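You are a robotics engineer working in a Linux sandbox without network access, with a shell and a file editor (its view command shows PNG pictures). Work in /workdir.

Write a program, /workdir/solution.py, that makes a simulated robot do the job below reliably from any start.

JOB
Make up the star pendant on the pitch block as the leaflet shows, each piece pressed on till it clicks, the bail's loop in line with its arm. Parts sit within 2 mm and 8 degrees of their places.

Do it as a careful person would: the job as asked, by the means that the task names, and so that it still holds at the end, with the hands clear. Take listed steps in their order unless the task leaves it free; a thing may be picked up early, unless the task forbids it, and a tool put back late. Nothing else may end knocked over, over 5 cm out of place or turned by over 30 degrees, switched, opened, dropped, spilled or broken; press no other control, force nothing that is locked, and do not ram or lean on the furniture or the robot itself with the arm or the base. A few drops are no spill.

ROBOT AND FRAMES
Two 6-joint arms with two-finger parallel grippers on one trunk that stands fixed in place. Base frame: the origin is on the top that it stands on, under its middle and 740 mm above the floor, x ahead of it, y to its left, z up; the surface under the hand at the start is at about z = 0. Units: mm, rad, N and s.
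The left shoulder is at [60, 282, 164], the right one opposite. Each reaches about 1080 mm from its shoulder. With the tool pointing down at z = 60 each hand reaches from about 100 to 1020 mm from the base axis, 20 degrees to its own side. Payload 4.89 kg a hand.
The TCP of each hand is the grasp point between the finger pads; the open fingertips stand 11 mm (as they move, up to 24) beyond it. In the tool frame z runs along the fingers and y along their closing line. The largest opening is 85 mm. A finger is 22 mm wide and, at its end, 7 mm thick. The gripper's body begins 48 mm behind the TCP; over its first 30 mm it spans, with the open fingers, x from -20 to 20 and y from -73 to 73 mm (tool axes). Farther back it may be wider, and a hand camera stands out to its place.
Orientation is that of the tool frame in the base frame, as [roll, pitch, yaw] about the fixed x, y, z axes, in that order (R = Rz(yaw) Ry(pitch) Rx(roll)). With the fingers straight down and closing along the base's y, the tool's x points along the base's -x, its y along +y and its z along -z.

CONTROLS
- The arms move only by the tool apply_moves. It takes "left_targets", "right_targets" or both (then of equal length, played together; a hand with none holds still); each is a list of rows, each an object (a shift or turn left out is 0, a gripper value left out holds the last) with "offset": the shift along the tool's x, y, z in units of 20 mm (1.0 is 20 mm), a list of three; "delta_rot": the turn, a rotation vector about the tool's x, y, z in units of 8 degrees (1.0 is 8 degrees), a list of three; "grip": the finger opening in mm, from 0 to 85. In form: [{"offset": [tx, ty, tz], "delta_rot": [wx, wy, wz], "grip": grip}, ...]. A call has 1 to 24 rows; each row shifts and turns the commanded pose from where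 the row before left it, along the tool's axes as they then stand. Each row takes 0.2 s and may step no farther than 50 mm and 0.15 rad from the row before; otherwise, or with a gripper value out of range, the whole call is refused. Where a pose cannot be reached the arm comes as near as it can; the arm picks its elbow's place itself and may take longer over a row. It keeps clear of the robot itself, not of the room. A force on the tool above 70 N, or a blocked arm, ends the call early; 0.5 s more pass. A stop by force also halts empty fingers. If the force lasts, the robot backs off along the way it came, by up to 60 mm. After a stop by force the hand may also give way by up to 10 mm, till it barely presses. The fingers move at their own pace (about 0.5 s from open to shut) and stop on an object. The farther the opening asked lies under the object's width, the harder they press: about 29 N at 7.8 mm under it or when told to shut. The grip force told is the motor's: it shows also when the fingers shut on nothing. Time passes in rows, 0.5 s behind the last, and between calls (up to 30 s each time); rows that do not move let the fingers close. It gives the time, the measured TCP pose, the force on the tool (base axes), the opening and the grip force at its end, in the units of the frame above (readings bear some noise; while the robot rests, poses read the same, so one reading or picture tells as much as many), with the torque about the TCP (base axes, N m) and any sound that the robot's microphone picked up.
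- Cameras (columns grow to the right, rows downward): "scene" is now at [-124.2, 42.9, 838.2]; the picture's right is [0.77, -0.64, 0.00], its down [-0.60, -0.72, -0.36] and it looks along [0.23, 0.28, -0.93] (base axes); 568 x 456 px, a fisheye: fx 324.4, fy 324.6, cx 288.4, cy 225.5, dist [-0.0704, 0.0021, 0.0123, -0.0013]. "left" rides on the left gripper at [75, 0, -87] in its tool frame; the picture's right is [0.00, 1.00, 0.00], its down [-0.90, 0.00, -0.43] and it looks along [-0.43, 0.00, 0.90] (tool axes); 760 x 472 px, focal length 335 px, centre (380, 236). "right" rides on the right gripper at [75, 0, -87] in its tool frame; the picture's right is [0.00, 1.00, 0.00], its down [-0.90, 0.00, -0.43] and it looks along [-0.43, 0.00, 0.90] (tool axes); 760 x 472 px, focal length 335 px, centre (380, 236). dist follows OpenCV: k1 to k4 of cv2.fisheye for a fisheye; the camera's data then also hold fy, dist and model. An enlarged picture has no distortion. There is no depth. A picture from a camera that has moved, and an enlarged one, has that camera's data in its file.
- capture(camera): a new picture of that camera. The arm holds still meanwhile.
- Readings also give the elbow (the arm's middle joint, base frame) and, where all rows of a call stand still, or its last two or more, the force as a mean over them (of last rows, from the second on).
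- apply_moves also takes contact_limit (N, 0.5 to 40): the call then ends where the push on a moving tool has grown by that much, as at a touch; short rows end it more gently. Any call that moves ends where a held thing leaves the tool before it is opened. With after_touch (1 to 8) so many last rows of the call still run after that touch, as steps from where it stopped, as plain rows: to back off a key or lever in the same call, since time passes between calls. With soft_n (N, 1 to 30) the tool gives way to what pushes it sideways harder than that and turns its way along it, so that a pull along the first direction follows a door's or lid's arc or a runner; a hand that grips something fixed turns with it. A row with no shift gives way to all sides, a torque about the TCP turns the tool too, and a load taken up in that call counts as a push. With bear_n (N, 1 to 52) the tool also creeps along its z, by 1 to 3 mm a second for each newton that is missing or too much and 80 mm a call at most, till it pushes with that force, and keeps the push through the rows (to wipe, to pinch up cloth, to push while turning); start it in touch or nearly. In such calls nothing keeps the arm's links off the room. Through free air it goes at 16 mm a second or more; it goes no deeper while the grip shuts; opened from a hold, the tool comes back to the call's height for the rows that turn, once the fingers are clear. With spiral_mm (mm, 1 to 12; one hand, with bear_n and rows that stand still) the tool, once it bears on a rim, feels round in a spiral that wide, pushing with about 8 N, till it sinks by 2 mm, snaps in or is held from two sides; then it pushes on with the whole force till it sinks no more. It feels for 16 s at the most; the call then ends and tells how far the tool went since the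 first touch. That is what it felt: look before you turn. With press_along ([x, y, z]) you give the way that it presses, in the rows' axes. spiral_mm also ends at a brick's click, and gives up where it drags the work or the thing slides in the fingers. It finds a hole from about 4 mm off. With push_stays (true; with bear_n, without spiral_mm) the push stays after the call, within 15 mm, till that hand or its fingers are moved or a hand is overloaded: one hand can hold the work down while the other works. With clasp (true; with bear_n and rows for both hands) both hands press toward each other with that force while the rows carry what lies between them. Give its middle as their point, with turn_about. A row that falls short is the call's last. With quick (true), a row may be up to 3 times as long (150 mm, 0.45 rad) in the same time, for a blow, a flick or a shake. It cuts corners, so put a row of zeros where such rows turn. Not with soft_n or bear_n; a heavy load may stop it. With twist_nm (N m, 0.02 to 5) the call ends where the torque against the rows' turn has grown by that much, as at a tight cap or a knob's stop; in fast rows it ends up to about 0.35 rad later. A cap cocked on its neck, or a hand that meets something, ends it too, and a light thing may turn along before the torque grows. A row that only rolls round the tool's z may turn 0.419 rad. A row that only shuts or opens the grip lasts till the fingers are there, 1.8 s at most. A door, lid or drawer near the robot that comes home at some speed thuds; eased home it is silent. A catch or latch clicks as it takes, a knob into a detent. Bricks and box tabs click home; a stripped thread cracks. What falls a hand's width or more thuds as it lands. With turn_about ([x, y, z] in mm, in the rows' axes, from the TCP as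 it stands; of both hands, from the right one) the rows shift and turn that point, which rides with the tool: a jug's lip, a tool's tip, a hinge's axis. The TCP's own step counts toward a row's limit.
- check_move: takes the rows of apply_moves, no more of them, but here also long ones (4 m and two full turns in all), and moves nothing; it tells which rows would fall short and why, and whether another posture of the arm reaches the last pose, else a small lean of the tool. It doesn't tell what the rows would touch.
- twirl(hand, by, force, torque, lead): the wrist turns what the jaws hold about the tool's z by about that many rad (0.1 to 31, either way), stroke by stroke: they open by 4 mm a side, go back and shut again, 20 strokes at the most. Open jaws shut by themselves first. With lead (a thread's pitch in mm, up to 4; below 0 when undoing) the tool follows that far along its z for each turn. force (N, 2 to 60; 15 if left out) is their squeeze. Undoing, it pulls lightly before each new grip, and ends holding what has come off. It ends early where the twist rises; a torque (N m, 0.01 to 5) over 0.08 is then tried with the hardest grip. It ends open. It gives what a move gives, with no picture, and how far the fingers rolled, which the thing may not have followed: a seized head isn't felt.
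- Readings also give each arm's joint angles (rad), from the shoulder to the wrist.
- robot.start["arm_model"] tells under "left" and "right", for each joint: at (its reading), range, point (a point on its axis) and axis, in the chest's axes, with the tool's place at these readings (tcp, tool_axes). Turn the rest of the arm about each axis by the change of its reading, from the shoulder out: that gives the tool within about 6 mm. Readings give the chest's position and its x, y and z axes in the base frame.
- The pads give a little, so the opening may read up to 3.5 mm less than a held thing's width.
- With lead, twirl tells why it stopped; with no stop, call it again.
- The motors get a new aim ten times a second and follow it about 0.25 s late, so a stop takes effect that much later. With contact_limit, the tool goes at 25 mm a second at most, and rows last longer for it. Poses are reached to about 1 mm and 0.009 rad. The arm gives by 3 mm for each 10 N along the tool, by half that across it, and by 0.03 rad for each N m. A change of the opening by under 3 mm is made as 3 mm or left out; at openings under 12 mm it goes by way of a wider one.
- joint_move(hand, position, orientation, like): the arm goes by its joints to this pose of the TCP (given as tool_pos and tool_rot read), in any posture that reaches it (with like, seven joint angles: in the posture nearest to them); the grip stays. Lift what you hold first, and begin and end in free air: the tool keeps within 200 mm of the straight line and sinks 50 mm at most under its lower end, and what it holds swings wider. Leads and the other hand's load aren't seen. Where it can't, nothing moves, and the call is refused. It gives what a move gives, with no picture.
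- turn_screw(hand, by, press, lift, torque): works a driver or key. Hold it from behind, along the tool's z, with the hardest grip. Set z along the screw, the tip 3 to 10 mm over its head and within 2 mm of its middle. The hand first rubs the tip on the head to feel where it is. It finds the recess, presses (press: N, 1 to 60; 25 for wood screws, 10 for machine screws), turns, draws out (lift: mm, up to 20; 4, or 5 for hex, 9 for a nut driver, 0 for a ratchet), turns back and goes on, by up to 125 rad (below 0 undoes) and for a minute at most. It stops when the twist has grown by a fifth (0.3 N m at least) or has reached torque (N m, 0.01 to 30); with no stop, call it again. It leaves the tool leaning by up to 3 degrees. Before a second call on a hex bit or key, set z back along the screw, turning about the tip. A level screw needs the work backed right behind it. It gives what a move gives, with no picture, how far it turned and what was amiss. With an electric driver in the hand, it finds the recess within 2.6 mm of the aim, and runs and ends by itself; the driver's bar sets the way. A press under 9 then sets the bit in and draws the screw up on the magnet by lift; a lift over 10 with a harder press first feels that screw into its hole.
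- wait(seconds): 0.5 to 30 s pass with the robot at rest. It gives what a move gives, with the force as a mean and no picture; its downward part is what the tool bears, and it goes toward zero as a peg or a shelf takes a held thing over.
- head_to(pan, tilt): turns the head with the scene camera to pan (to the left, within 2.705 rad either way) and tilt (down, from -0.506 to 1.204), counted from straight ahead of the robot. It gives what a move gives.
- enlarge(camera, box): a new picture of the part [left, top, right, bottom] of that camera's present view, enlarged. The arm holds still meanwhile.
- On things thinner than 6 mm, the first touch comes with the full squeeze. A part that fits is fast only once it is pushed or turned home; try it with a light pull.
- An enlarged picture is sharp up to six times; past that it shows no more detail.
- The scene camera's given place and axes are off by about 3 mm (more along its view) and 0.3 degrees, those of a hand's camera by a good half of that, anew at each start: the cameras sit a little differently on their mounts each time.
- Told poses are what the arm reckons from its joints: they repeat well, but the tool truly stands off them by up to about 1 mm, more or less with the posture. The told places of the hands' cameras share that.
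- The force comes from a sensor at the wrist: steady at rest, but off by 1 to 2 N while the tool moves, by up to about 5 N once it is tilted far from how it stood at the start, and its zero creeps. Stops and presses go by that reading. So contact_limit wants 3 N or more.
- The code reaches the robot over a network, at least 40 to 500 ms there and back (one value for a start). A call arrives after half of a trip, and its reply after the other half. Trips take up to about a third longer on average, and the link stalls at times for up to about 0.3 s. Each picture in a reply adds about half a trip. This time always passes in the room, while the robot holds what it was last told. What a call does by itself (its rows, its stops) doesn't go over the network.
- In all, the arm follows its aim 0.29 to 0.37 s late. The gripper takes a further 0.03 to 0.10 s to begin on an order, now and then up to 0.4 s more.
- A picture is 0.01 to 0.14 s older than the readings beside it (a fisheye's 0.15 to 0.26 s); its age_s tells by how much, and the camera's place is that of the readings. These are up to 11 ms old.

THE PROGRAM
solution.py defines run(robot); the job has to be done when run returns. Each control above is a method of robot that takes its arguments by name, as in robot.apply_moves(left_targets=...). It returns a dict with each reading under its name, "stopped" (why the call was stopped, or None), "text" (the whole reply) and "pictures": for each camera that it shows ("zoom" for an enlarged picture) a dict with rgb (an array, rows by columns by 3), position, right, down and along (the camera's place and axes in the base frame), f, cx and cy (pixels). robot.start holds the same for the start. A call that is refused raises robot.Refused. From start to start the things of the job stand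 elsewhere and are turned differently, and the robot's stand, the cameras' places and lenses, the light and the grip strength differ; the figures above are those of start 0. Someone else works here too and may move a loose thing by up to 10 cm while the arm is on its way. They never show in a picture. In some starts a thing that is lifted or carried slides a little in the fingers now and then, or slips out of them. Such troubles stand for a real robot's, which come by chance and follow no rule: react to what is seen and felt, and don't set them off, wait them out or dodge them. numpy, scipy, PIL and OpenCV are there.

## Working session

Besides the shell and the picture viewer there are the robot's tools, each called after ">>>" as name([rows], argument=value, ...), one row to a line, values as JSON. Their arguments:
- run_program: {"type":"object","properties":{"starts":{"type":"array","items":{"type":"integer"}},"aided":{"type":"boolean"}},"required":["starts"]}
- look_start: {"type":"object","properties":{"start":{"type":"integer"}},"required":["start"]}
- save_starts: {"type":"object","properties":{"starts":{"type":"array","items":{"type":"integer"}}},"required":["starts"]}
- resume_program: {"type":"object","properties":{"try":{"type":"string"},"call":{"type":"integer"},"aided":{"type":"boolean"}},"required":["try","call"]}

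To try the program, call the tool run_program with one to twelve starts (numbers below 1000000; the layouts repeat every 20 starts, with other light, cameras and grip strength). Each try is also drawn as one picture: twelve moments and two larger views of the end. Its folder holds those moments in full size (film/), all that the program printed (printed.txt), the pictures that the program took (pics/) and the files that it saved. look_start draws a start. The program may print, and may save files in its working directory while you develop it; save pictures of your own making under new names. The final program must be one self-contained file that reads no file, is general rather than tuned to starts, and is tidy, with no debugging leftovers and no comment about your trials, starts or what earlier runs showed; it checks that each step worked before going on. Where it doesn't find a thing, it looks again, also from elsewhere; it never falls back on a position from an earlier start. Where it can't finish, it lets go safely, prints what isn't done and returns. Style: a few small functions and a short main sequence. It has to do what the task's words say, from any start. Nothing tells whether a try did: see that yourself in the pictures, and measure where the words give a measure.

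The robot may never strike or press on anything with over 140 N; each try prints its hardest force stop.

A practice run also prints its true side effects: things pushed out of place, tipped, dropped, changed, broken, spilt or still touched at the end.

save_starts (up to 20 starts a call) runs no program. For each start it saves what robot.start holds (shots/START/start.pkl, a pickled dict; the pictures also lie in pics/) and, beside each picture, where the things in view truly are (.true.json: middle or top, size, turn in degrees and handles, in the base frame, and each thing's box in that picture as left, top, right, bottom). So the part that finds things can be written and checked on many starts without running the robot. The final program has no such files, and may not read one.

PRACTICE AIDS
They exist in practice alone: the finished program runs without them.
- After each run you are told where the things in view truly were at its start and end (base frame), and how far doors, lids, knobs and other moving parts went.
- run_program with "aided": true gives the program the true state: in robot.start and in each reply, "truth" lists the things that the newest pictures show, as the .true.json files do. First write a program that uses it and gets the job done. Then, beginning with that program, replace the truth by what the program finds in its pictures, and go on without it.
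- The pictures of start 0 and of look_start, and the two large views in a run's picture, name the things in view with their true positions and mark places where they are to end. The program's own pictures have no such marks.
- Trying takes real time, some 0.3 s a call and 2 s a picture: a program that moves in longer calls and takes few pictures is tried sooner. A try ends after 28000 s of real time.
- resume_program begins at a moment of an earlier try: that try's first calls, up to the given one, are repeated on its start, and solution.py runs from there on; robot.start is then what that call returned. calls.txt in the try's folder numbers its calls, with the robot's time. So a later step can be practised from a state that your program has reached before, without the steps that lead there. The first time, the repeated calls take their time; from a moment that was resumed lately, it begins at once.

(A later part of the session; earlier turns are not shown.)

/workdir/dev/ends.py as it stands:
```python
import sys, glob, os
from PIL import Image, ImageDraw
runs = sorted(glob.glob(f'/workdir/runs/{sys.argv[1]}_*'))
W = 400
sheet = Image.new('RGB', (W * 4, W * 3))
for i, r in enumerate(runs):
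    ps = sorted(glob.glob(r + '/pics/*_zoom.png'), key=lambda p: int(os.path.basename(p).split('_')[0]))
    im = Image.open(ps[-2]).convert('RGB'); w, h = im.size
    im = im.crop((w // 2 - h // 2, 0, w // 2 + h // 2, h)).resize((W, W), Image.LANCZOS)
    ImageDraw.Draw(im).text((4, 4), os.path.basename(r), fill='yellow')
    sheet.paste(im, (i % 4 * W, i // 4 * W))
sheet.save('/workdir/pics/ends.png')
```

>>> run_program(starts=[602,603,604,605,606,608,609,610,611,619,620,627], aided=false)

```text
start 602: the program ran to its end; ended at 1236 s after 821 calls; force stops 0; side effects: none; picture: runs/050_start602/film.png
truly, at the start (base frame, mm): pitch block middle [318.0, 119.0, 12.0], turned -94.0 degrees; big silver star middle [314.0, 310.0, 17.0], turned -71.0 degrees; leaflet middle [544.0, 101.0, 133.0], turned -93.0 degrees; plate tray middle [315.0, 310.0, 7.0], turned -71.0 degrees; stone tray middle [303.0, -95.0, 7.0], turned -78.0 degrees
truly, at the end (base frame, mm): pitch block middle [318.0, 119.0, 12.0], turned -94.0 degrees; big silver star middle [319.0, 119.0, 26.0], turned -94.0 degrees; amethyst middle [320.0, 119.0, 32.0], turned 166.0 degrees; garnet setting middle [295.0, 120.0, 30.0], turned 52.0 degrees; garnet setting middle [345.0, 117.0, 30.0], turned -143.0 degrees; turquoise setting middle [322.0, 144.0, 30.0], turned 168.0 degrees; turquoise setting middle [319.0, 94.0, 30.0], turned -152.0 degrees; moonstone setting middle [279.0, 121.0, 30.0], turned 109.0 degrees; drilled silver ball middle [318.0, 78.0, 28.0], turned 111.0 degrees; drilled silver ball middle [361.0, 116.0, 28.0], turned 65.0 degrees; drilled silver ball middle [264.0, 122.0, 28.0], turned 104.0 degrees; drilled silver ball middle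 [323.0, 160.0, 28.0], turned 14.0 degrees; bail middle [376.0, 115.0, 34.0], turned -93.0 degrees; stone tray middle [303.0, -95.0, 7.0], turned -78.0 degrees
The pendant is made up.

start 603: the program ran to its end; ended at 1061 s after 660 calls; force stops 0; side effects: none; picture: runs/050_start603/film.png
truly, at the start (base frame, mm): pitch block middle [298.0, 38.0, 12.0], turned -95.0 degrees; big silver star middle [307.0, 196.0, 17.0], turned -90.0 degrees; turquoise setting middle [395.0, -222.0, 6.0], turned -22.0 degrees; leaflet middle [538.0, 89.0, 133.0], turned -81.0 degrees
truly, at the end (base frame, mm): pitch block middle [299.0, 38.0, 12.0], turned -96.0 degrees; big silver star middle [300.0, 38.0, 26.0], turned -96.0 degrees; amethyst middle [301.0, 37.0, 32.0], turned -69.0 degrees; garnet setting middle [326.0, 35.0, 30.0], turned 61.0 degrees; garnet setting middle [276.0, 40.0, 30.0], turned 63.0 degrees; turquoise setting middle [303.0, 62.0, 30.0], turned 56.0 degrees; turquoise setting middle [298.0, 13.0, 30.0], turned -173.0 degrees; moonstone setting middle [260.0, 41.0, 30.0], turned 145.0 degrees; drilled silver ball middle [305.0, 78.0, 28.0], turned -23.0 degrees; drilled silver ball middle [341.0, 34.0, 28.0], turned 58.0 degrees; drilled silver ball middle [297.0, -3.0, 28.0], turned 155.0 degrees; drilled silver ball middle [245.0, 43.0, 28.0], turned 91.0 degrees; bail middle [356.0, 32.0, 34.0], turned -96.0 degrees; stone tray middle [303.0, -175.0, 7.0], turned -90.0 degrees
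The pendant is made up.

start 604: the program ran to its end; ended at 1667 s after 904 calls; force stops 0; side effects: none; picture: runs/050_start604/film.png
truly, at the start (base frame, mm): pitch block middle [323.0, 144.0, 12.0], turned -91.0 degrees; big silver star middle [293.0, 354.0, 17.0], turned -106.0 degrees; leaflet middle [548.0, 199.0, 133.0], turned -96.0 degrees; plate tray middle [294.0, 354.0, 7.0], turned -106.0 degrees; stone tray middle [303.0, -75.0, 7.0], turned -90.0 degrees
truly, at the end (base frame, mm): pitch block middle [323.0, 144.0, 12.0], turned -91.0 degrees; big silver star middle [324.0, 144.0, 26.0], turned -90.0 degrees; amethyst middle [325.0, 144.0, 32.0], turned 69.0 degrees; garnet setting middle [300.0, 144.0, 30.0], turned -168.0 degrees; garnet setting middle [350.0, 144.0, 30.0], turned -52.0 degrees; turquoise setting middle [325.0, 119.0, 30.0], turned -78.0 degrees; turquoise setting middle [326.0, 169.0, 30.0], turned 154.0 degrees; moonstone setting middle [284.0, 144.0, 30.0], turned 131.0 degrees; drilled silver ball middle [366.0, 144.0, 28.0], turned -63.0 degrees; drilled silver ball middle [326.0, 185.0, 28.0], turned 149.0 degrees; drilled silver ball middle [269.0, 145.0, 28.0], turned 63.0 degrees; drilled silver ball middle [325.0, 103.0, 28.0], turned 33.0 degrees; bail middle [381.0, 144.0, 34.0], turned 90.0 degrees; stone tray middle [303.0, -75.0, 7.0], turned -90.0 degrees; leaflet middle [548.0, 199.0, 133.0], turned -96.0 degrees
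The pendant is made up.

start 605: the program ran to its end; ended at 1037 s after 752 calls; force stops 0; side effects: none; picture: runs/050_start605/film.png
truly, at the start (base frame, mm): pitch block middle [199.0, 135.0, 12.0], turned -93.0 degrees; big silver star middle [208.0, 320.0, 17.0], turned -89.0 degrees; amethyst middle [158.0, -139.0, 15.0], turned -75.0 degrees; leaflet middle [433.0, 84.0, 133.0], turned -83.0 degrees; plate tray middle [209.0, 320.0, 7.0], turned -89.0 degrees
truly, at the end (base frame, mm): pitch block middle [199.0, 135.0, 12.0], turned -93.0 degrees; big silver star middle [200.0, 135.0, 26.0], turned -93.0 degrees; amethyst middle [201.0, 135.0, 32.0], turned -121.0 degrees; garnet setting middle [226.0, 134.0, 30.0], turned 20.0 degrees; garnet setting middle [176.0, 136.0, 30.0], turned 93.0 degrees; turquoise setting middle [200.0, 110.0, 30.0], turned -81.0 degrees; turquoise setting middle [202.0, 160.0, 30.0], turned 129.0 degrees; moonstone setting middle [160.0, 137.0, 30.0], turned 103.0 degrees; drilled silver ball middle [199.0, 94.0, 28.0], turned -179.0 degrees; drilled silver ball middle [242.0, 133.0, 28.0], turned 95.0 degrees; drilled silver ball middle [203.0, 176.0, 28.0], turned 155.0 degrees; drilled silver ball middle [145.0, 138.0, 28.0], turned -161.0 degrees; bail middle [257.0, 133.0, 34.0], turned -93.0 degrees; stone tray middle [203.0, -76.0, 7.0], turned -90.0 degrees
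The pendant is made up.

start 606: the program ran to its end; ended at 1126 s after 788 calls; force stops 0; side effects: none; picture: runs/050_start606/film.png
truly, at the start (base frame, mm): pitch block middle [303.0, 110.0, 12.0], turned -94.0 degrees; big silver star middle [337.0, 357.0, 17.0], turned -81.0 degrees; amethyst middle [249.0, -133.0, 15.0], turned 150.0 degrees; leaflet middle [549.0, 153.0, 133.0], turned -89.0 degrees; plate tray middle [338.0, 357.0, 7.0], turned -81.0 degrees
truly, at the end (base frame, mm): pitch block middle [303.0, 110.0, 12.0], turned -94.0 degrees; big silver star middle [304.0, 110.0, 26.0], turned -94.0 degrees; amethyst middle [305.0, 110.0, 32.0], turned 103.0 degrees; garnet setting middle [330.0, 108.0, 30.0], turned -29.0 degrees; garnet setting middle [280.0, 112.0, 30.0], turned 49.0 degrees; turquoise setting middle [303.0, 85.0, 30.0], turned 145.0 degrees; turquoise setting middle [307.0, 135.0, 30.0], turned -76.0 degrees; moonstone setting middle [264.0, 113.0, 30.0], turned 116.0 degrees; drilled silver ball middle [308.0, 151.0, 28.0], turned 133.0 degrees; drilled silver ball middle [346.0, 107.0, 28.0], turned -29.0 degrees; drilled silver ball middle [302.0, 69.0, 28.0], turned 64.0 degrees; drilled silver ball middle [249.0, 114.0, 28.0], turned 143.0 degrees; bail middle [361.0, 106.0, 34.0], turned -95.0 degrees; stone tray middle [303.0, -75.0, 7.0], turned -90.0 degrees; leaflet middle [549.0, 153.0, 133.0], turned -89.0 degrees
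Trying again: stopped in row 6 (right hand): the held thing left the tool; the commanded pose is now the measured one
Trying again: stopped in row 5 (right hand): the held thing left the tool; the commanded pose is now the measured one
Trying again: the fingers did not get the amethyst
The pendant is made up.

start 608: the program ran to its end; ended at 1192 s after 738 calls; force stops 0; side effects: none; picture: runs/050_start608/film.png
truly, at the start (base frame, mm): pitch block middle [304.0, 142.0, 12.0], turned -101.0 degrees; big silver star middle [329.0, 326.0, 17.0], turned -94.0 degrees; amethyst middle [248.0, -150.0, 15.0], turned -177.0 degrees; drilled silver ball middle [429.0, -54.0, 4.0], turned -19.0 degrees; leaflet middle [546.0, 26.0, 133.0], turned -86.0 degrees; plate tray middle [330.0, 326.0, 7.0], turned -94.0 degrees
truly, at the end (base frame, mm): pitch block middle [304.0, 142.0, 12.0], turned -100.0 degrees; big silver star middle [305.0, 142.0, 26.0], turned -100.0 degrees; amethyst middle [306.0, 142.0, 32.0], turned 152.0 degrees; garnet setting middle [281.0, 146.0, 30.0], turned -27.0 degrees; garnet setting middle [331.0, 137.0, 30.0], turned 35.0 degrees; turquoise setting middle [301.0, 117.0, 30.0], turned -113.0 degrees; turquoise setting middle [311.0, 166.0, 30.0], turned 76.0 degrees; moonstone setting middle [266.0, 149.0, 30.0], turned 121.0 degrees; drilled silver ball middle [346.0, 134.0, 28.0], turned 10.0 degrees; drilled silver ball middle [299.0, 101.0, 28.0], turned 127.0 degrees; drilled silver ball middle [251.0, 152.0, 28.0], turned 145.0 degrees; drilled silver ball middle [313.0, 182.0, 28.0], turned -173.0 degrees; bail middle [361.0, 132.0, 34.0], turned -101.0 degrees; stone tray middle [303.0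, -75.0, 7.0], turned -90.0 degrees; leaflet middle [546.0, 26.0, 133.0], turned -86.0 degrees
Trying again: the fingers met something above the turquoise
The pendant is made up.

start 609: the program ran to its end; ended at 1287 s after 853 calls; force stops 0; side effects: none; picture: runs/050_start609/film.png
truly, at the start (base frame, mm): pitch block middle [303.0, 151.0, 12.0], turned -93.0 degrees; big silver star middle [298.0, 344.0, 17.0], turned -113.0 degrees; drilled silver ball middle [387.0, -17.0, 4.0], turned -117.0 degrees; leaflet middle [534.0, 56.0, 133.0], turned -94.0 degrees; plate tray middle [298.0, 344.0, 7.0], turned -113.0 degrees; stone tray middle [303.0, -75.0, 7.0], turned -90.0 degrees
truly, at the end (base frame, mm): pitch block middle [304.0, 151.0, 12.0], turned -93.0 degrees; big silver star middle [305.0, 151.0, 26.0], turned -93.0 degrees; amethyst middle [306.0, 151.0, 32.0], turned -18.0 degrees; garnet setting middle [331.0, 150.0, 30.0], turned -161.0 degrees; garnet setting middle [281.0, 152.0, 30.0], turned -137.0 degrees; turquoise setting middle [304.0, 126.0, 30.0], turned 109.0 degrees; turquoise setting middle [307.0, 176.0, 30.0], turned -94.0 degrees; moonstone setting middle [265.0, 153.0, 30.0], turned 155.0 degrees; drilled silver ball middle [304.0, 110.0, 28.0], turned -24.0 degrees; drilled silver ball middle [250.0, 154.0, 28.0], turned 63.0 degrees; drilled silver ball middle [308.0, 192.0, 28.0], turned 67.0 degrees; drilled silver ball middle [347.0, 149.0, 28.0], turned -119.0 degrees; bail middle [361.0, 148.0, 34.0], turned 87.0 degrees; stone tray middle [303.0, -75.0, 7.0], turned -90.0 degrees
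Trying again: the star is not where it was
Trying again: stopped in row 7 (right hand): the held thing left the tool; the commanded pose is now the measured one
The pendant is made up.

start 610: the program ran to its end; ended at 1075 s after 730 calls; force stops 0; side effects: none; picture: runs/050_start610/film.png
truly, at the start (base frame, mm): pitch block middle [307.0, 139.0, 12.0], turned -81.0 degrees; big silver star middle [293.0, 342.0, 17.0], turned -106.0 degrees; leaflet middle [544.0, 83.0, 133.0], turned -98.0 degrees; plate tray middle [294.0, 342.0, 7.0], turned -106.0 degrees; stone tray middle [303.0, -75.0, 7.0], turned -90.0 degrees
truly, at the end (base frame, mm): pitch block middle [307.0, 139.0, 12.0], turned -81.0 degrees; big silver star middle [308.0, 139.0, 26.0], turned -81.0 degrees; amethyst middle [309.0, 139.0, 32.0], turned -99.0 degrees; garnet setting middle [284.0, 135.0, 30.0], turned 47.0 degrees; garnet setting middle [334.0, 143.0, 30.0], turned -116.0 degrees; turquoise setting middle [313.0, 114.0, 30.0], turned 0.0 degrees; turquoise setting middle [305.0, 164.0, 30.0], turned -20.0 degrees; moonstone setting middle [268.0, 133.0, 30.0], turned 147.0 degrees; drilled silver ball middle [349.0, 146.0, 28.0], turned 80.0 degrees; drilled silver ball middle [315.0, 99.0, 28.0], turned 143.0 degrees; drilled silver ball middle [302.0, 180.0, 28.0], turned -55.0 degrees; drilled silver ball middle [254.0, 130.0, 28.0], turned -99.0 degrees; bail middle [364.0, 148.0, 34.0], turned -81.0 degrees; stone tray middle [303.0, -75.0, 7.0], turned -90.0 degrees
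The pendant is made up.

start 611: the program ran to its end; ended at 1097 s after 737 calls; force stops 0; side effects: none; picture: runs/050_start611/film.png
truly, at the start (base frame, mm): pitch block middle [317.0, 149.0, 12.0], turned -89.0 degrees; big silver star middle [311.0, 305.0, 17.0], turned -87.0 degrees; leaflet middle [533.0, 156.0, 133.0], turned -95.0 degrees; stone tray middle [303.0, -75.0, 7.0], turned -90.0 degrees
truly, at the end (base frame, mm): pitch block middle [317.0, 149.0, 12.0], turned -89.0 degrees; big silver star middle [318.0, 149.0, 26.0], turned -89.0 degrees; amethyst middle [319.0, 149.0, 32.0], turned -22.0 degrees; garnet setting middle [344.0, 150.0, 30.0], turned -60.0 degrees; garnet setting middle [294.0, 149.0, 30.0], turned 161.0 degrees; turquoise setting middle [319.0, 174.0, 30.0], turned 91.0 degrees; turquoise setting middle [320.0, 124.0, 30.0], turned 156.0 degrees; moonstone setting middle [278.0, 148.0, 30.0], turned 138.0 degrees; drilled silver ball middle [360.0, 150.0, 28.0], turned -154.0 degrees; drilled silver ball middle [320.0, 108.0, 28.0], turned -23.0 degrees; drilled silver ball middle [318.0, 190.0, 28.0], turned -18.0 degrees; drilled silver ball middle [263.0, 148.0, 28.0], turned 160.0 degrees; bail middle [375.0, 151.0, 34.0], turned -89.0 degrees; stone tray middle [303.0, -75.0, 7.0], turned -90.0 degrees; leaflet middle [533.0, 156.0, 133.0], turned -95.0 degrees
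The pendant is made up.

start 619: the program ran to its end; ended at 1260 s after 898 calls; force stops 0; side effects: none; picture: runs/050_start619/film.png
truly, at the start (base frame, mm): pitch block middle [278.0, 95.0, 12.0], turned -90.0 degrees; big silver star middle [269.0, 275.0, 17.0], turned -82.0 degrees; leaflet middle [488.0, 35.0, 133.0], turned -95.0 degrees; stone tray middle [253.0, -125.0, 7.0], turned -90.0 degrees
truly, at the end (base frame, mm): pitch block middle [278.0, 95.0, 12.0], turned -90.0 degrees; big silver star middle [278.0, 95.0, 26.0], turned -90.0 degrees; amethyst middle [279.0, 95.0, 32.0], turned -63.0 degrees; garnet setting middle [304.0, 95.0, 30.0], turned -40.0 degrees; garnet setting middle [254.0, 95.0, 30.0], turned 140.0 degrees; turquoise setting middle [279.0, 120.0, 30.0], turned 131.0 degrees; turquoise setting middle [280.0, 70.0, 30.0], turned 71.0 degrees; moonstone setting middle [238.0, 95.0, 30.0], turned 140.0 degrees; drilled silver ball middle [223.0, 95.0, 28.0], turned 115.0 degrees; drilled silver ball middle [320.0, 95.0, 28.0], turned 67.0 degrees; drilled silver ball middle [279.0, 136.0, 28.0], turned -22.0 degrees; drilled silver ball middle [280.0, 54.0, 28.0], turned 113.0 degrees; bail middle [335.0, 95.0, 34.0], turned -89.0 degrees; stone tray middle [253.0, -125.0, 7.0], turned -90.0 degrees; leaflet middle [488.0, 35.0, 133.0], turned -95.0 degrees
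Trying again: the fingers did not get the ball
Trying again: the ball did not go into its place
Trying again: the fingers did not get the bail
The pendant is made up.

start 620: the program ran to its end; ended at 1604 s after 1045 calls; force stops 1, the hardest at 70 N; side effects: none; picture: runs/050_start620/film.png
truly, at the start (base frame, mm): pitch block middle [312.0, 141.0, 12.0], turned -87.0 degrees; big silver star middle [303.0, 343.0, 17.0], turned -91.0 degrees; leaflet middle [535.0, 170.0, 133.0], turned -89.0 degrees
truly, at the end (base frame, mm): pitch block middle [312.0, 142.0, 12.0], turned -87.0 degrees; big silver star middle [313.0, 142.0, 26.0], turned -87.0 degrees; amethyst middle [314.0, 142.0, 32.0], turned 46.0 degrees; garnet setting middle [289.0, 140.0, 30.0], turned 25.0 degrees; garnet setting middle [339.0, 143.0, 30.0], turned 74.0 degrees; turquoise setting middle [316.0, 117.0, 30.0], turned 31.0 degrees; turquoise setting middle [313.0, 167.0, 30.0], turned -54.0 degrees; moonstone setting middle [273.0, 140.0, 30.0], turned 127.0 degrees; drilled silver ball middle [258.0, 139.0, 28.0], turned -136.0 degrees; drilled silver ball middle [317.0, 101.0, 28.0], turned 26.0 degrees; drilled silver ball middle [312.0, 183.0, 28.0], turned 70.0 degrees; drilled silver ball middle [355.0, 144.0, 28.0], turned -62.0 degrees; bail middle [370.0, 145.0, 34.0], turned 94.0 degrees; stone tray middle [303.0, -75.0, 7.0], turned -90.0 degrees; leaflet middle [535.0, 170.0, 133.0], turned -89.0 degrees
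Trying again: the bail did not click
The pendant is made up.

start 627: the program ran to its end; ended at 1050 s after 712 calls; force stops 0; side effects: none; picture: runs/050_start627/film.png
truly, at the start (base frame, mm): pitch block middle [269.0, 104.0, 12.0], turned -93.0 degrees; big silver star middle [262.0, 272.0, 17.0], turned -84.0 degrees; drilled silver ball middle [335.0, -123.0, 4.0], turned 49.0 degrees; drilled silver ball middle [376.0, -20.0, 5.0], turned 11.0 degrees; leaflet middle [491.0, 36.0, 133.0], turned -97.0 degrees; plate tray middle [263.0, 273.0, 7.0], turned -84.0 degrees; stone tray middle [253.0, -125.0, 7.0], turned -90.0 degrees
truly, at the end (base frame, mm): pitch block middle [269.0, 104.0, 12.0], turned -93.0 degrees; big silver star middle [270.0, 104.0, 26.0], turned -92.0 degrees; amethyst middle [271.0, 104.0, 32.0], turned 170.0 degrees; garnet setting middle [296.0, 103.0, 30.0], turned -180.0 degrees; garnet setting middle [246.0, 105.0, 30.0], turned 146.0 degrees; turquoise setting middle [270.0, 79.0, 30.0], turned 140.0 degrees; turquoise setting middle [272.0, 129.0, 30.0], turned -63.0 degrees; moonstone setting middle [230.0, 105.0, 30.0], turned 135.0 degrees; drilled silver ball middle [270.0, 63.0, 28.0], turned -44.0 degrees; drilled silver ball middle [312.0, 102.0, 28.0], turned -124.0 degrees; drilled silver ball middle [215.0, 106.0, 28.0], turned -68.0 degrees; drilled silver ball middle [273.0, 145.0, 28.0], turned -28.0 degrees; bail middle [327.0, 102.0, 34.0], turned -93.0 degrees; stone tray middle [253.0, -125.0, 7.0], turned -90.0 degrees; leaflet middle [491.0, 36.0, 133.0], turned -97.0 degrees
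Trying again: the fingers did not get the amethyst
The pendant is made up.
```

```bash
cd /workdir/dev; python ends.py 050; cmp final_v10.py ../solution.py && echo same; d=/workdir/runs/050_start620; ls $d; grep -n -i "force\b.*70\|stopped.*force\|above 70\|thud" $d/calls.txt | cut -c1-400 | head; echo; for s in /workdir/runs/050_*; do echo $s $(grep -c -i thud $s/calls.txt) $(grep -c -i "snap\|click" $s/calls.txt); done; head -5 $d/calls.txt | cut -c1-300
```

```text
same
calls.txt
film
film.png
pics
printed.txt
solution.py

/workdir/runs/050_start602 0 0
/workdir/runs/050_start603 0 0
/workdir/runs/050_start604 0 0
/workdir/runs/050_start605 0 0
/workdir/runs/050_start606 0 0
/workdir/runs/050_start608 0 0
/workdir/runs/050_start609 0 0
/workdir/runs/050_start610 0 0
/workdir/runs/050_start611 0 0
/workdir/runs/050_start619 0 0
/workdir/runs/050_start620 0 0
/workdir/runs/050_start627 0 0
1 1.4 s apply_moves
2 3.3 s apply_moves
3 5.2 s apply_moves
4 8.9 s apply_moves
5 9.1 s enlarge
```

View /workdir/pics/ends.png

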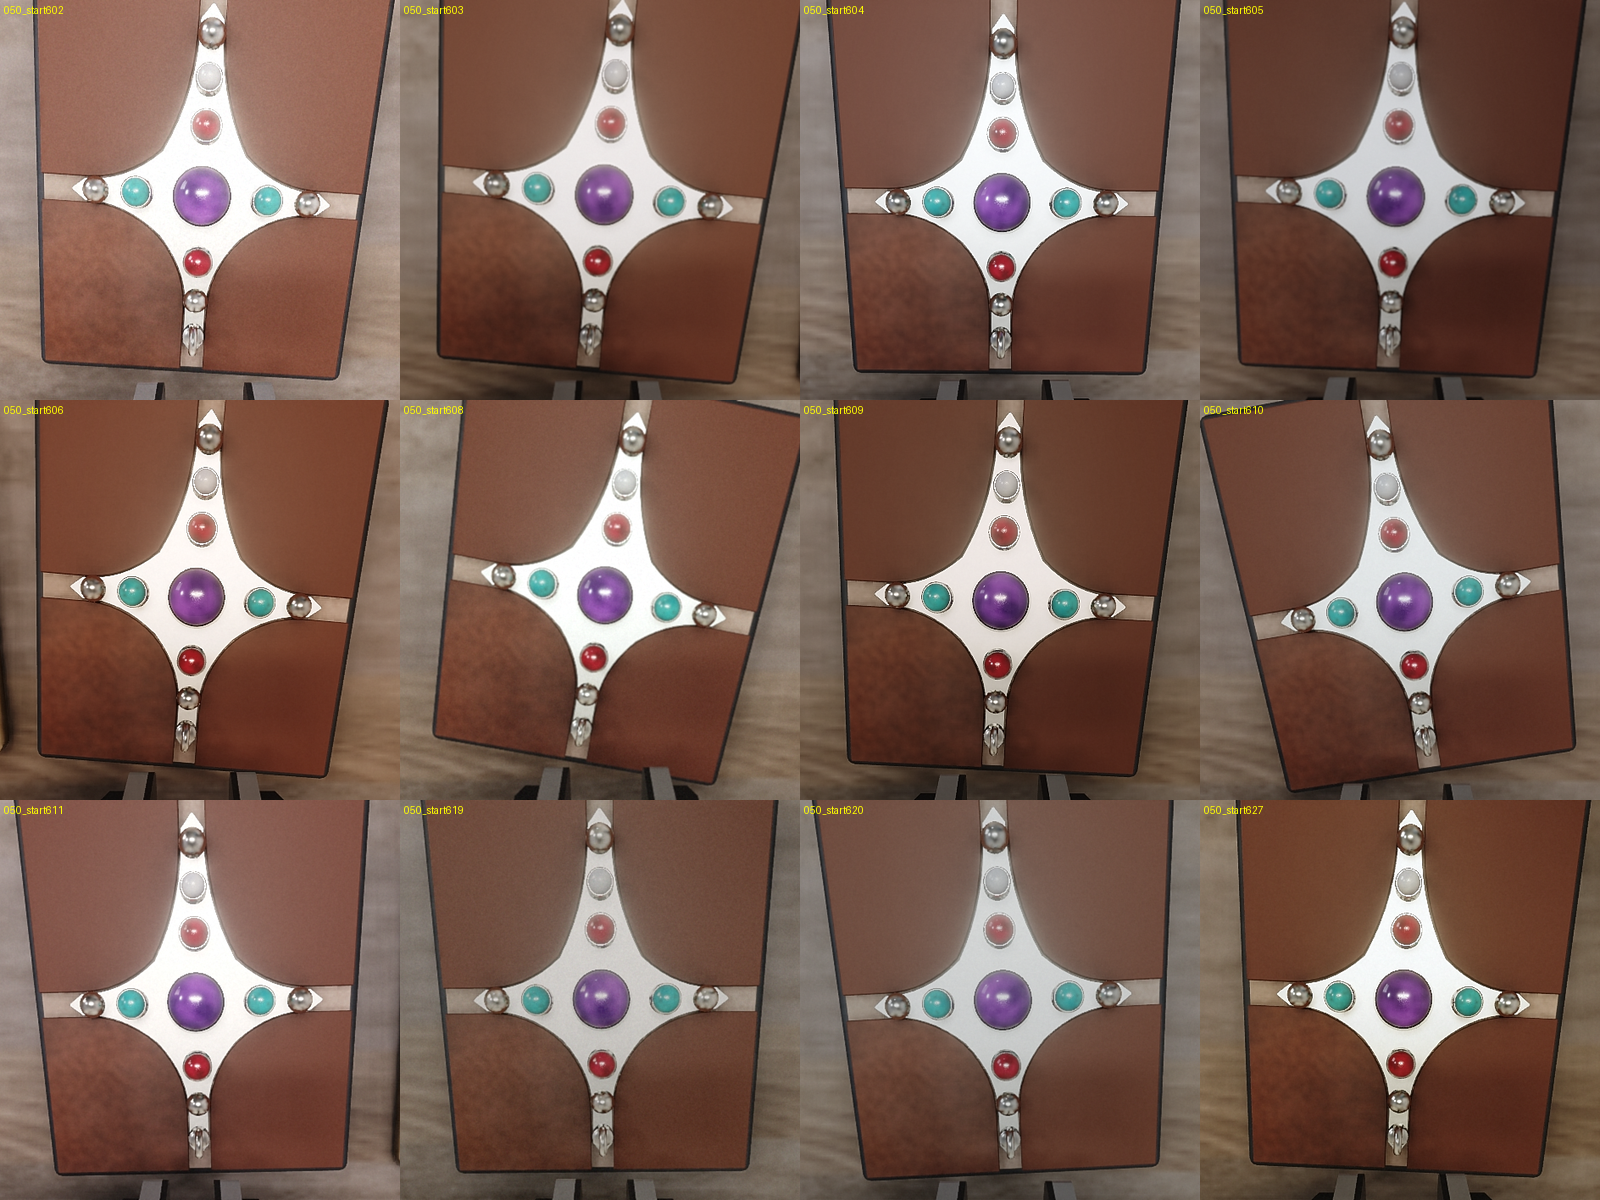

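```bash
cd /workdir/runs/050_start620; cat printed.txt; awk '{print $4}' calls.txt | sort | uniq -c; grep -v "apply_moves$\|enlarge$\|check_move$" calls.txt | head; ls pics | wc -l; ls pics | tail -30 | grep png; ls film; cat /workdir/dev/q4.py
```

```text
Trying again: the bail did not click
The pendant is made up.
    537 apply_moves
    334 check_move
    174 enlarge
354
912_zoom.png
928_zoom.png
947_zoom.png
951_zoom.png
955_zoom.png
959_zoom.png
963_zoom.png
968_zoom.png
972_zoom.png
976_zoom.png
980_zoom.png
985_zoom.png
989_zoom.png
993_zoom.png
996_zoom.png
00_0s.png
01_58s.png
02_106s.png
03_170s.png
04_264s.png
05_372s.png
06_570s.png
07_747s.png
08_924s.png
09_1142s.png
10_1338s.png
11_1604s.png
from lib import *
run=sys.argv[1]; ims=[]
for n in sys.argv[2:]:
    f=glob.glob(f'/workdir/runs/{run}/pics/{int(n):03d}_*.png')[0]
    ims.append(label(cv2.resize(cv2.imread(f)[:,:,::-1],(456,283),interpolation=cv2.INTER_AREA).copy(),n))
wr('w.png',tile(ims,4))
```

View /workdir/runs/050_start620/film.png

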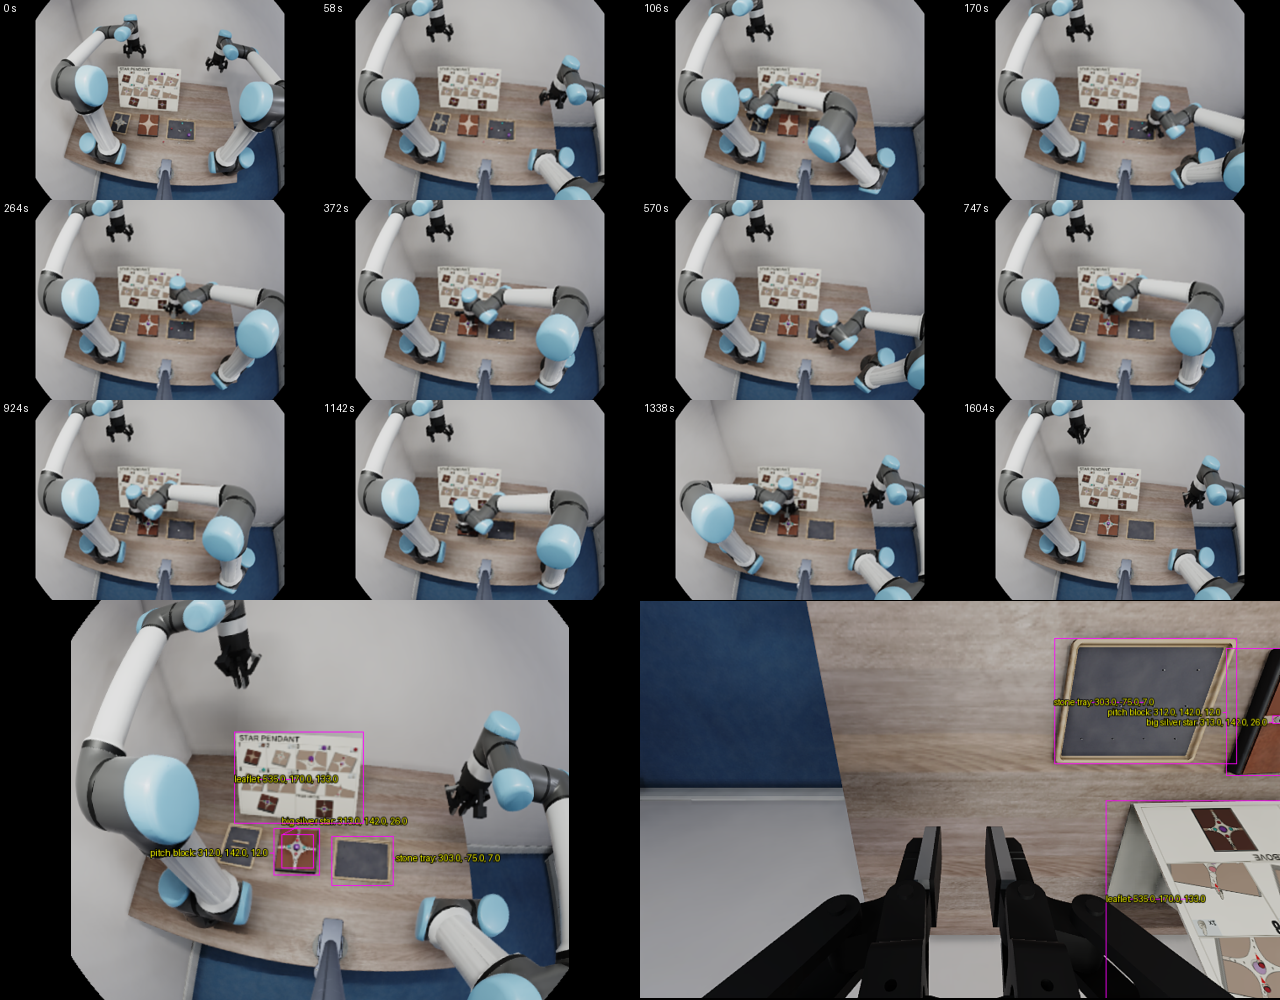

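```bash
cd /workdir/runs/050_start620; awk '$1>=880 {printf "%s:%.1f%s ", $1, $2-p, ($4=="enlarge"?"E":($4=="check_move"?"c":""))} {p=$2}' calls.txt; echo; ls pics | grep png | sed 's/_.*//' | sort -n | tail -36 | tr '\n' ' '; cd /workdir/dev; cat src/h_steps.py
```

```text
880:1.9 881:0.2c 882:3.5 883:1.5 884:0.3c 885:0.2c 886:3.7 887:0.2E 888:0.4c 889:0.2c 890:4.3 891:0.2E 892:0.3c 893:0.2c 894:4.3 895:0.2E 896:6.8c 897:0.2c 898:1.7 899:0.2E 900:0.3c 901:0.2c 902:3.3 903:0.2E 904:0.3c 905:0.3c 906:5.7 907:3.2 908:0.2E 909:6.9c 910:0.2c 911:1.5 912:0.2E 913:0.4c 914:0.2c 915:1.7 916:0.2E 917:0.4c 918:0.2c 919:4.3 920:0.2E 921:6.5c 922:0.2c 923:1.7 924:0.2E 925:0.4c 926:0.2c 927:1.7 928:0.2E 929:0.4c 930:0.2c 931:4.3 932:0.2E 933:3.4c 934:3.3 935:0.2E 936:0.8c 937:0.2c 938:2.4 939:0.2E 940:0.4c 941:0.2c 942:1.7 943:0.2E 944:0.4c 945:0.2c 946:4.3 947:0.2E 948:3.6c 949:0.2c 950:1.7 951:0.2E 952:0.4c 953:0.2c 954:1.7 955:0.2E 956:0.3c 957:0.2c 958:4.1 959:0.3E 960:3.2c 961:0.2c 962:1.5 963:0.2c 964:3.7 965:1.3 966:3.3 967:1.5 968:1.9 969:0.2c 970:5.7 971:2.0 972:1.3 973:1.5 974:3.7 975:1.5 976:1.8 977:1.3 978:1.5 979:0.2c 980:5.7 981:1.1 982:0.2E 983:0.8c 984:0.2c 985:2.5 986:0.2E 987:0.3c 988:0.2c 989:1.8 990:0.2E 991:0.3c 992:0.2c 993:4.3 994:0.2E 995:3.1c 996:0.2c 997:1.5 998:0.2c 999:2.9 1000:1.3 1001:3.5 1002:1.3 1003:1.3 1004:1.5 1005:1.8 1006:0.2c 1007:4.1 1008:0.2c 1009:3.7 1010:1.5 1011:0.2c 1012:4.3 1013:2.1 1014:3.1 1015:1.8 1016:1.5 1017:1.9 1018:1.5 1019:1.3 1020:0.2c 1021:4.3 1022:0.2c 1023:3.1 1024:0.2E 1025:2.2 1026:3.3 1027:1.8 1028:1.7 1029:1.9 1030:1.9 1031:1.7 1032:1.9 1033:1.7 1034:1.7 1035:0.2c 1036:3.4 1037:0.2c 1038:3.7 1039:0.3E 1040:0.4c 1041:4.7 1042:0.2E 1043:1.8 1044:0.2c 1045:4.7 
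837 841 845 850 871 875 879 883 912 928 947 951 955 959 963 968 972 976 980 985 989 993 996 1000 1004 1008 1012 1016 1020 1044 1048 1052 1056 1086 1102 1105 # Handling the pieces

def tray_follows(bench):
    """Raise the hand a little and see whether the tray comes along."""
    hand = bench.right
    tray, before = fit_outline([hand.look_down(1)], FELT, bench.tray, darkness, reaches=(4.0, 1.5, 1.0))
    hand.rise(10)
    return fit_outline([hand.look_down(1)], FELT, tray, darkness, reaches=[1.0])[1] < 0.7 * before


def pry(bench, grasp):
    """Lever the held piece off a pin of the tray, with the fingers' heel on the felt."""
    hand, side = bench.right, 1 if grasp.at[0] >= 0 else -1
    heel = pad_point(-11 * side, 0, grasp.width)
    hand.lower(grasp.point, grasp.at)
    hand.move([*hand.where(heel)[:2], FELT_Z - 1], tilt=28 * side, at=heel, step=0.6, contact_limit=25)
    hand.move(grasp.point + UP * 6, tilt=grasp.tilt, at=grasp.at, step=3)
    if hand.holds() and tray_follows(bench):
        hand.let_go()


def pick(bench, piece, grasp):
    """Take a piece and lift it; returns the grasp as it turned out."""
    hand, obstacles = bench.right, bench.obstacles(cloud(piece))
    spare = next((spare for spare in (10, 7) if room(obstacles, grasp, spare) > 2), 4)
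    hand.grip(max(grasp.width + spare, 12))
    bench.travel(hand, Aim(grasp.point + UP * 45, grasp.yaw, grasp.tilt, grasp.at))
    hand.move(grasp.point + UP * 22, at=grasp.at)
    bench.disturb(middle(piece), 5)
    bench.tried.append(grasp)
    for _ in range(3):
        above = hand.lower(grasp.point - UP * 0.2, grasp.at)
        if not 0.2 < above < 2.2:
            break
    if above > 1.5:
        hand.rise(45)
        raise Setback(f"the fingers met something above the {piece.kind}")
    hand.grip(0)
    at = hand.rot.T @ (grasp.point - hand.pos) * [1, 0, 1]
    if apart(bench.pins(), middle(piece)).min() < 7 and tray_follows(bench):
        pry(bench, bench.tried.pop())
        raise Setback(f"the {piece.kind} stuck to a pin of the tray")
    hand.rise(45)
    if not hand.holds():
        raise Setback(f"the fingers did not get the {piece.kind}")
    return grasp._replace(at=at)


def set_down(bench, hand, at, height, yaw=ASIDE_YAW, tilt=0.0):
    """Put what the hand holds on a free place; `at` will be at most about `height` above the table."""
    point = free_place(bench, hand, yaw, tilt)
    bench.disturb(point)
    bench.travel(hand, Aim(point + UP * (height + 50), yaw, max(hand.tilt, 0), at))
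    hand.move(point + UP * (height + 25), tilt=tilt, at=at)
    hand.move(point + UP * (height + 6), at=at, step=10)
    hand.lower(point - UP * 3, at, 0.6)
    hand.grip(hand.width + 12)
    hand.rise(40)
    hand.move(point + UP * 80, tilt=0, at=at)


def free_hands(bench):
    """Put down what a hand still holds after a setback, and get the left one out of the way."""
    for hand in (bench.left, bench.right):
        if hand.pos[2] < 70:
            hand.rise(30)
        if hand.holds():
            set_down(bench, hand, pad_point(0, 0, hand.width), 10)
        if hand is bench.left:
            bench.park(hand)


def height_of(piece, grasp, tilt):
    """How high the grasp's point is when the piece touches the table with the hand at this tilt."""
    return -((cloud(piece) - grasp.point) @ attitude(grasp.yaw, grasp.tilt) @ attitude(0, tilt).T)[:, 2].min()


def stand_up(bench, piece, grasp):
    """Tilt the held piece toward upright and let it tip onto its base."""
    set_down(bench, bench.right, grasp.at, height_of(piece, grasp, STEEPEST_TILT), tilt=STEEPEST_TILT)


def carry_aside(bench, piece, grasp):
    """Lay the held piece on a free place, pointing the way that suits its next grasp."""
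    yaw = wrap(grasp.yaw - 150 - piece.heading) if 0 < piece.tip < 150 else ASIDE_YAW
    set_down(bench, bench.right, grasp.at, height_of(piece, grasp, grasp.tilt), np.clip(yaw, -140, 140), grasp.tilt)


def nudge(bench, piece):
    """Move a piece that no grasp reaches toward more room, with the shut fingertips.

    They push it from behind if it stands out above what is round it, and else draw it along by its top."""
    hand, points = bench.right, cloud(piece)
    obstacles, top = bench.obstacles(points), points[points[:, 2].argmax()]
    low = obstacles[(obstacles[:, 2] > points[:, 2].min() + 3) & (obstacles[:, 2] < 45)]

    def worth(heading):
        stops = {far: top + turn("z", heading)[:, 0] * far for far in (4, 12, 20)}
        return min(25, *(apart(low, stop).min() - far / 4 for far, stop in stops.items())) - apart(stops[4], bench.tray) / 10

    heading = max(all_round(bench), key=worth)
    way, yaw = turn("z", heading)[:, 0], hand.bearing(top) + (heading - hand.bearing(top)) % 180 - 90
    behind, at = top - way * (((top - points) @ way).max() + 9), pad_point(0, 0, 0)
    starts = [start for start in behind - UP * np.arange(7, 1.4, -0.5)[:, None]
              if all(gripper_gap(obstacles, tool_pose(start + way * far, yaw, 0, at), 0, 0) > 0.9 for far in (0, 11, 22))]
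    if starts:
        start, preload = starts[0], 0
    else:
        start, preload = top - UP * 3.5, 1.2
        yaw, at = max(((yaw, pad_point(x, 0, 0)) for yaw in hand.bearing(top) + np.arange(-150, 151, 15) for x in (-6, 0, 6)),
                      key=lambda pose: min(gripper_gap(obstacles, tool_pose(top, pose[0], 0, pose[1]), 0, 0), 2)
                      + (attitude(pose[0]) @ pose[1]) @ way / 6)
    hand.grip(0)
    bench.travel(hand, Aim(start + UP * 40, yaw, 0, at))
    hand.move(start + UP * 8, at=at, step=12, contact_limit=4)
    hand.lower(start, at, 0.4)
    hand.follow([Aim(hand.pos - UP * preload + way * far, yaw) for far in (0, 22)], 2, contact_limit=14)
    hand.rise(45)


def roll_upright(bench, ball):
    """Roll a tipped ball onto its flat under a shut fingertip; returns whether there was room for that and for a grasp after it."""
    hand, obstacles, at = bench.right, bench.obstacles(cloud(ball)), pad_point(0, 0, 0, 3.5)
    top, way = middle(ball) + UP * 2 * BALL_RADIUS, turn("z", ball.heading)[:, 0] * BALL_RADIUS * -np.radians(ball.tip - 8)
    tops = top + way * np.linspace(0, 1, 5)[:, None]
    cramped = all(room(obstacles, grasp) < 2 for grasp, _ in setting_grasps(bench, Piece("ball", middle(ball) + way, 0, 0)))
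    if cramped or apart(obstacles[obstacles[:, 2] > top[2] - 9.5, None], tops[1:]).min() < 6:
        return False
    for yaw in sorted(hand.wound(ball.heading + np.array([0, 180]), top), key=lambda yaw: abs(yaw - hand.bearing(top))):
        if min(gripper_gap(obstacles, tool_pose(2 * point - top - way / 2, yaw, 0, at), 0, 0) for point in tops) > 1.5:
            hand.grip(0)
            bench.travel(hand, Aim(top - way / 2 + UP * 25, yaw, 0, at))
            bench.disturb(tops[-1])
            hand.lower(top - way / 2 + UP * 4, at, 4)
            if abs(hand.lower(top - way / 2 - UP * 3, at, 0.5) - 3) < 2.5:
                hand.play([{}] * 2 + [{"offset": list(hand.rot.T @ way / 180)}] * 18 + [{}], bear_n=4)
            hand.rise(40)
            return True
    return False


def hand_over(bench, grasp):
    """Turn the bail upright in the air and take its loop in the left hand; returns where its base is in that hand."""
    left, right = bench.left, bench.right
    base, at = np.array([250.0, -170, 140]), pad_point(2, -10.5, LOOP_THICKNESS)
    socket = grasp.at - [3.5, 0, 0]
    bench.travel(right, Aim(base, -60, 0, socket))
    bench.travel(right, Aim(base, -60, 90, socket))
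    left.grip(16)
    bench.travel(left, Aim(right.where(socket) + UP * 120, 30, 0, at))
    left.move(right.where(socket) + UP * 20, at=at, step=20)
    if left.lower(right.where(socket), at) < 2 and right.holds():
        left.grip(0)
    if not left.holds() or left.width > 7:
        left.grip(16)
        left.rise(60)
        raise Setback("the left hand did not get the bail's loop")
    right.grip(20)
    left.rise(40)
    right.move(right.pos - 70 * right.rot[:, 2])
    bench.park(right)
    return at


def hover(bench, hand, place, at):
    """Come to stand above a place of the star and measure the star from there; returns the place and the yaw for it."""
    for _ in range(5):
        outward = np.degrees(np.arctan2(place[1], place[0])) + bench.star[3] if any(place) else 0
        point = bench.seat(*place)
        bench.travel(hand, Aim(point + UP * 26, hand.wound(outward, point), 0, at))
        star, share = fit_outline([hand.look_down(1.6)], STAR, bench.star)
        if share < 0.36:
            search_block(bench, hand)
            bench.star = np.r_[bench.block[:2], STAR_Z, bench.block[3]]
            continue
        swing = star[3] - bench.star[3]
        bench.star, bench.block = star, np.r_[star[:2], PITCH_Z, star[3]]
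        if apart(bench.seat(*place), point) < 3:
            return bench.seat(*place), hand.yaw + swing
    raise Setback("the star could not be measured")


def press_top(bench, hand, kind, place):
    """Press on a piece that stands in its place with a shut fingertip."""
    at = pad_point(0 if kind == "amethyst" else 6, -SHAPES[kind][:, 2].max(), 0, 3.5)
    hand.grip(0)
    point, yaw = hover(bench, hand, place, at)
    hand.move(point + UP * 10, yaw, at=at, step=8)
    idle = hand.force
    if 0 < hand.lower(point - UP * 3, at, 0.7) < 6.5:
        hand.press((10, 20, 30, 38, 45, 45), idle)
    hand.rise(30)


def press_on(bench, hand, kind, place, at):
    """Put the held piece in its place and press till it clicks; `at` is its base."""
    point, yaw = hover(bench, hand, place, at)
    bench.disturb(point)
    bench.missed_at, hand.clicked = point, False
    if not hand.holds():
        raise Setback(f"the {kind} slipped out of the fingers")
    hand.lower(point + UP * 9, at, 4, yaw)
    idle, landing = hand.force, hand.lower(point, at, 0.7)
    if landing < 8:
        hand.press((8,), idle)
        if hand.where(at)[2] - point[2] > 2.5:
            hand.play([{}] * 4, bear_n=10, spiral_mm=3)
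    if hand.where(at)[2] - point[2] < 2.5 and apart(hand.where(at), point) < 3:
        hand.press((8, 16, 24, 32, 32), idle)
    elif not hand.clicked:
        raise Setback(f"the {kind} did not go into its place")
    hand.grip(max(hand.width + 6, 12))
    hand.rise(30)
    if not hand.clicked:
        press_top(bench, hand, kind, place)
    if not hand.clicked:
        raise Setback(f"the {kind} did not click")
    bench.handled_at = bench.missed_at = None


def make_room(bench, piece):
    """Carry a piece to a free place or, where no grasp reaches it, draw it out."""
    if grasp := choose(bench, piece, carrying_grasps(bench, piece)):
        carry_aside(bench, piece, pick(bench, piece, grasp))
    else:
        nudge(bench, piece)


def advance(bench, kind, place):
    """Do the next thing that a piece of this kind needs; returns whether it now sits in its place."""
    piece = find(bench, kind)
    if kind == "ball" and piece.tip:
        if not roll_upright(bench, piece):
            make_room(bench, piece)
    elif not (grasp := choose(bench, piece, (righting_grasps if piece.tip else setting_grasps)(bench, piece))):
        make_room(bench, piece)
    elif not piece.tip:
        press_on(bench, bench.right, kind, place, pick(bench, piece, grasp).at)
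        return True
    elif kind == "bail":
        press_on(bench, bench.left, kind, place, hand_over(bench, pick(bench, piece, grasp)))
        return True
    else:
        stand_up(bench, piece, pick(bench, piece, grasp))
    return False


def fit_in(bench, kind, *place):
    bench.tried = []
    for _ in range(20):
        try:
            free_hands(bench)
            if advance(bench, kind, place):
                return bench.fitted.append((kind, *place))
        except Setback as setback:
            print("Trying again:", setback)
    raise Failure(f"the {kind} could not be fitted")
```

```bash
cd /workdir/runs/050_start620; awk '$1>=770 && $1<=886 {printf "%s:%.1f%s ", $1, $2-p, ($4=="enlarge"?"E":($4=="check_move"?"c":""))} {p=$2}' calls.txt; echo; sed -n '800p;840p;880p' calls.txt; cd /workdir/dev; python q4.py 050_start620 837 841 845 850 871 875 879 883 912 928 947 951 955 959 963 968; ls /workdir/pics/w.png
```

```text
770:0.2c 771:2.7 772:0.2E 773:0.4c 774:0.3c 775:3.2 776:0.2E 777:0.3c 778:0.2c 779:4.1 780:0.3E 781:3.7c 782:0.2c 783:2.1 784:0.2E 785:0.3c 786:0.3c 787:1.6 788:0.3E 789:0.3c 790:0.2c 791:4.3 792:0.2E 793:3.3c 794:0.2c 795:1.4 796:0.2c 797:2.1 798:1.3 799:3.4 800:1.5 801:1.9 802:0.2c 803:2.5 804:1.3 805:1.4 806:3.9 807:1.5 808:1.9 809:1.3 810:1.3 811:0.2c 812:2.9 813:0.2E 814:0.7c 815:0.2c 816:2.5 817:0.2E 818:0.3c 819:0.2c 820:1.7 821:0.3E 822:0.3c 823:0.3c 824:4.1 825:0.2E 826:3.0c 827:0.2c 828:1.5 829:0.2c 830:3.5 831:1.3 832:3.5 833:1.5 834:1.9 835:0.1c 836:3.7 837:0.2c 838:3.7 839:1.7 840:0.2c 841:4.3 842:2.1 843:3.1 844:1.4 845:1.5 846:1.9 847:1.5 848:1.2 849:0.2c 850:4.3 851:0.2c 852:3.1 853:0.3E 854:2.2 855:2.6 856:1.9 857:1.6 858:1.9 859:1.9 860:1.9 861:2.0 862:1.8 863:1.7 864:1.5 865:1.7 866:1.5 867:0.1c 868:1.3 869:0.2E 870:1.8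 871:4.5 872:1.9 873:1.9 874:1.9 875:1.7 876:1.9 877:1.9 878:2.3 879:1.7 880:1.9 881:0.2c 882:3.5 883:1.5 884:0.3c 885:0.2c 886:3.7 
800 1216.9 s apply_moves
840 1274.6 s check_move
880 1348.9 s apply_moves
/workdir/pics/w.png
```

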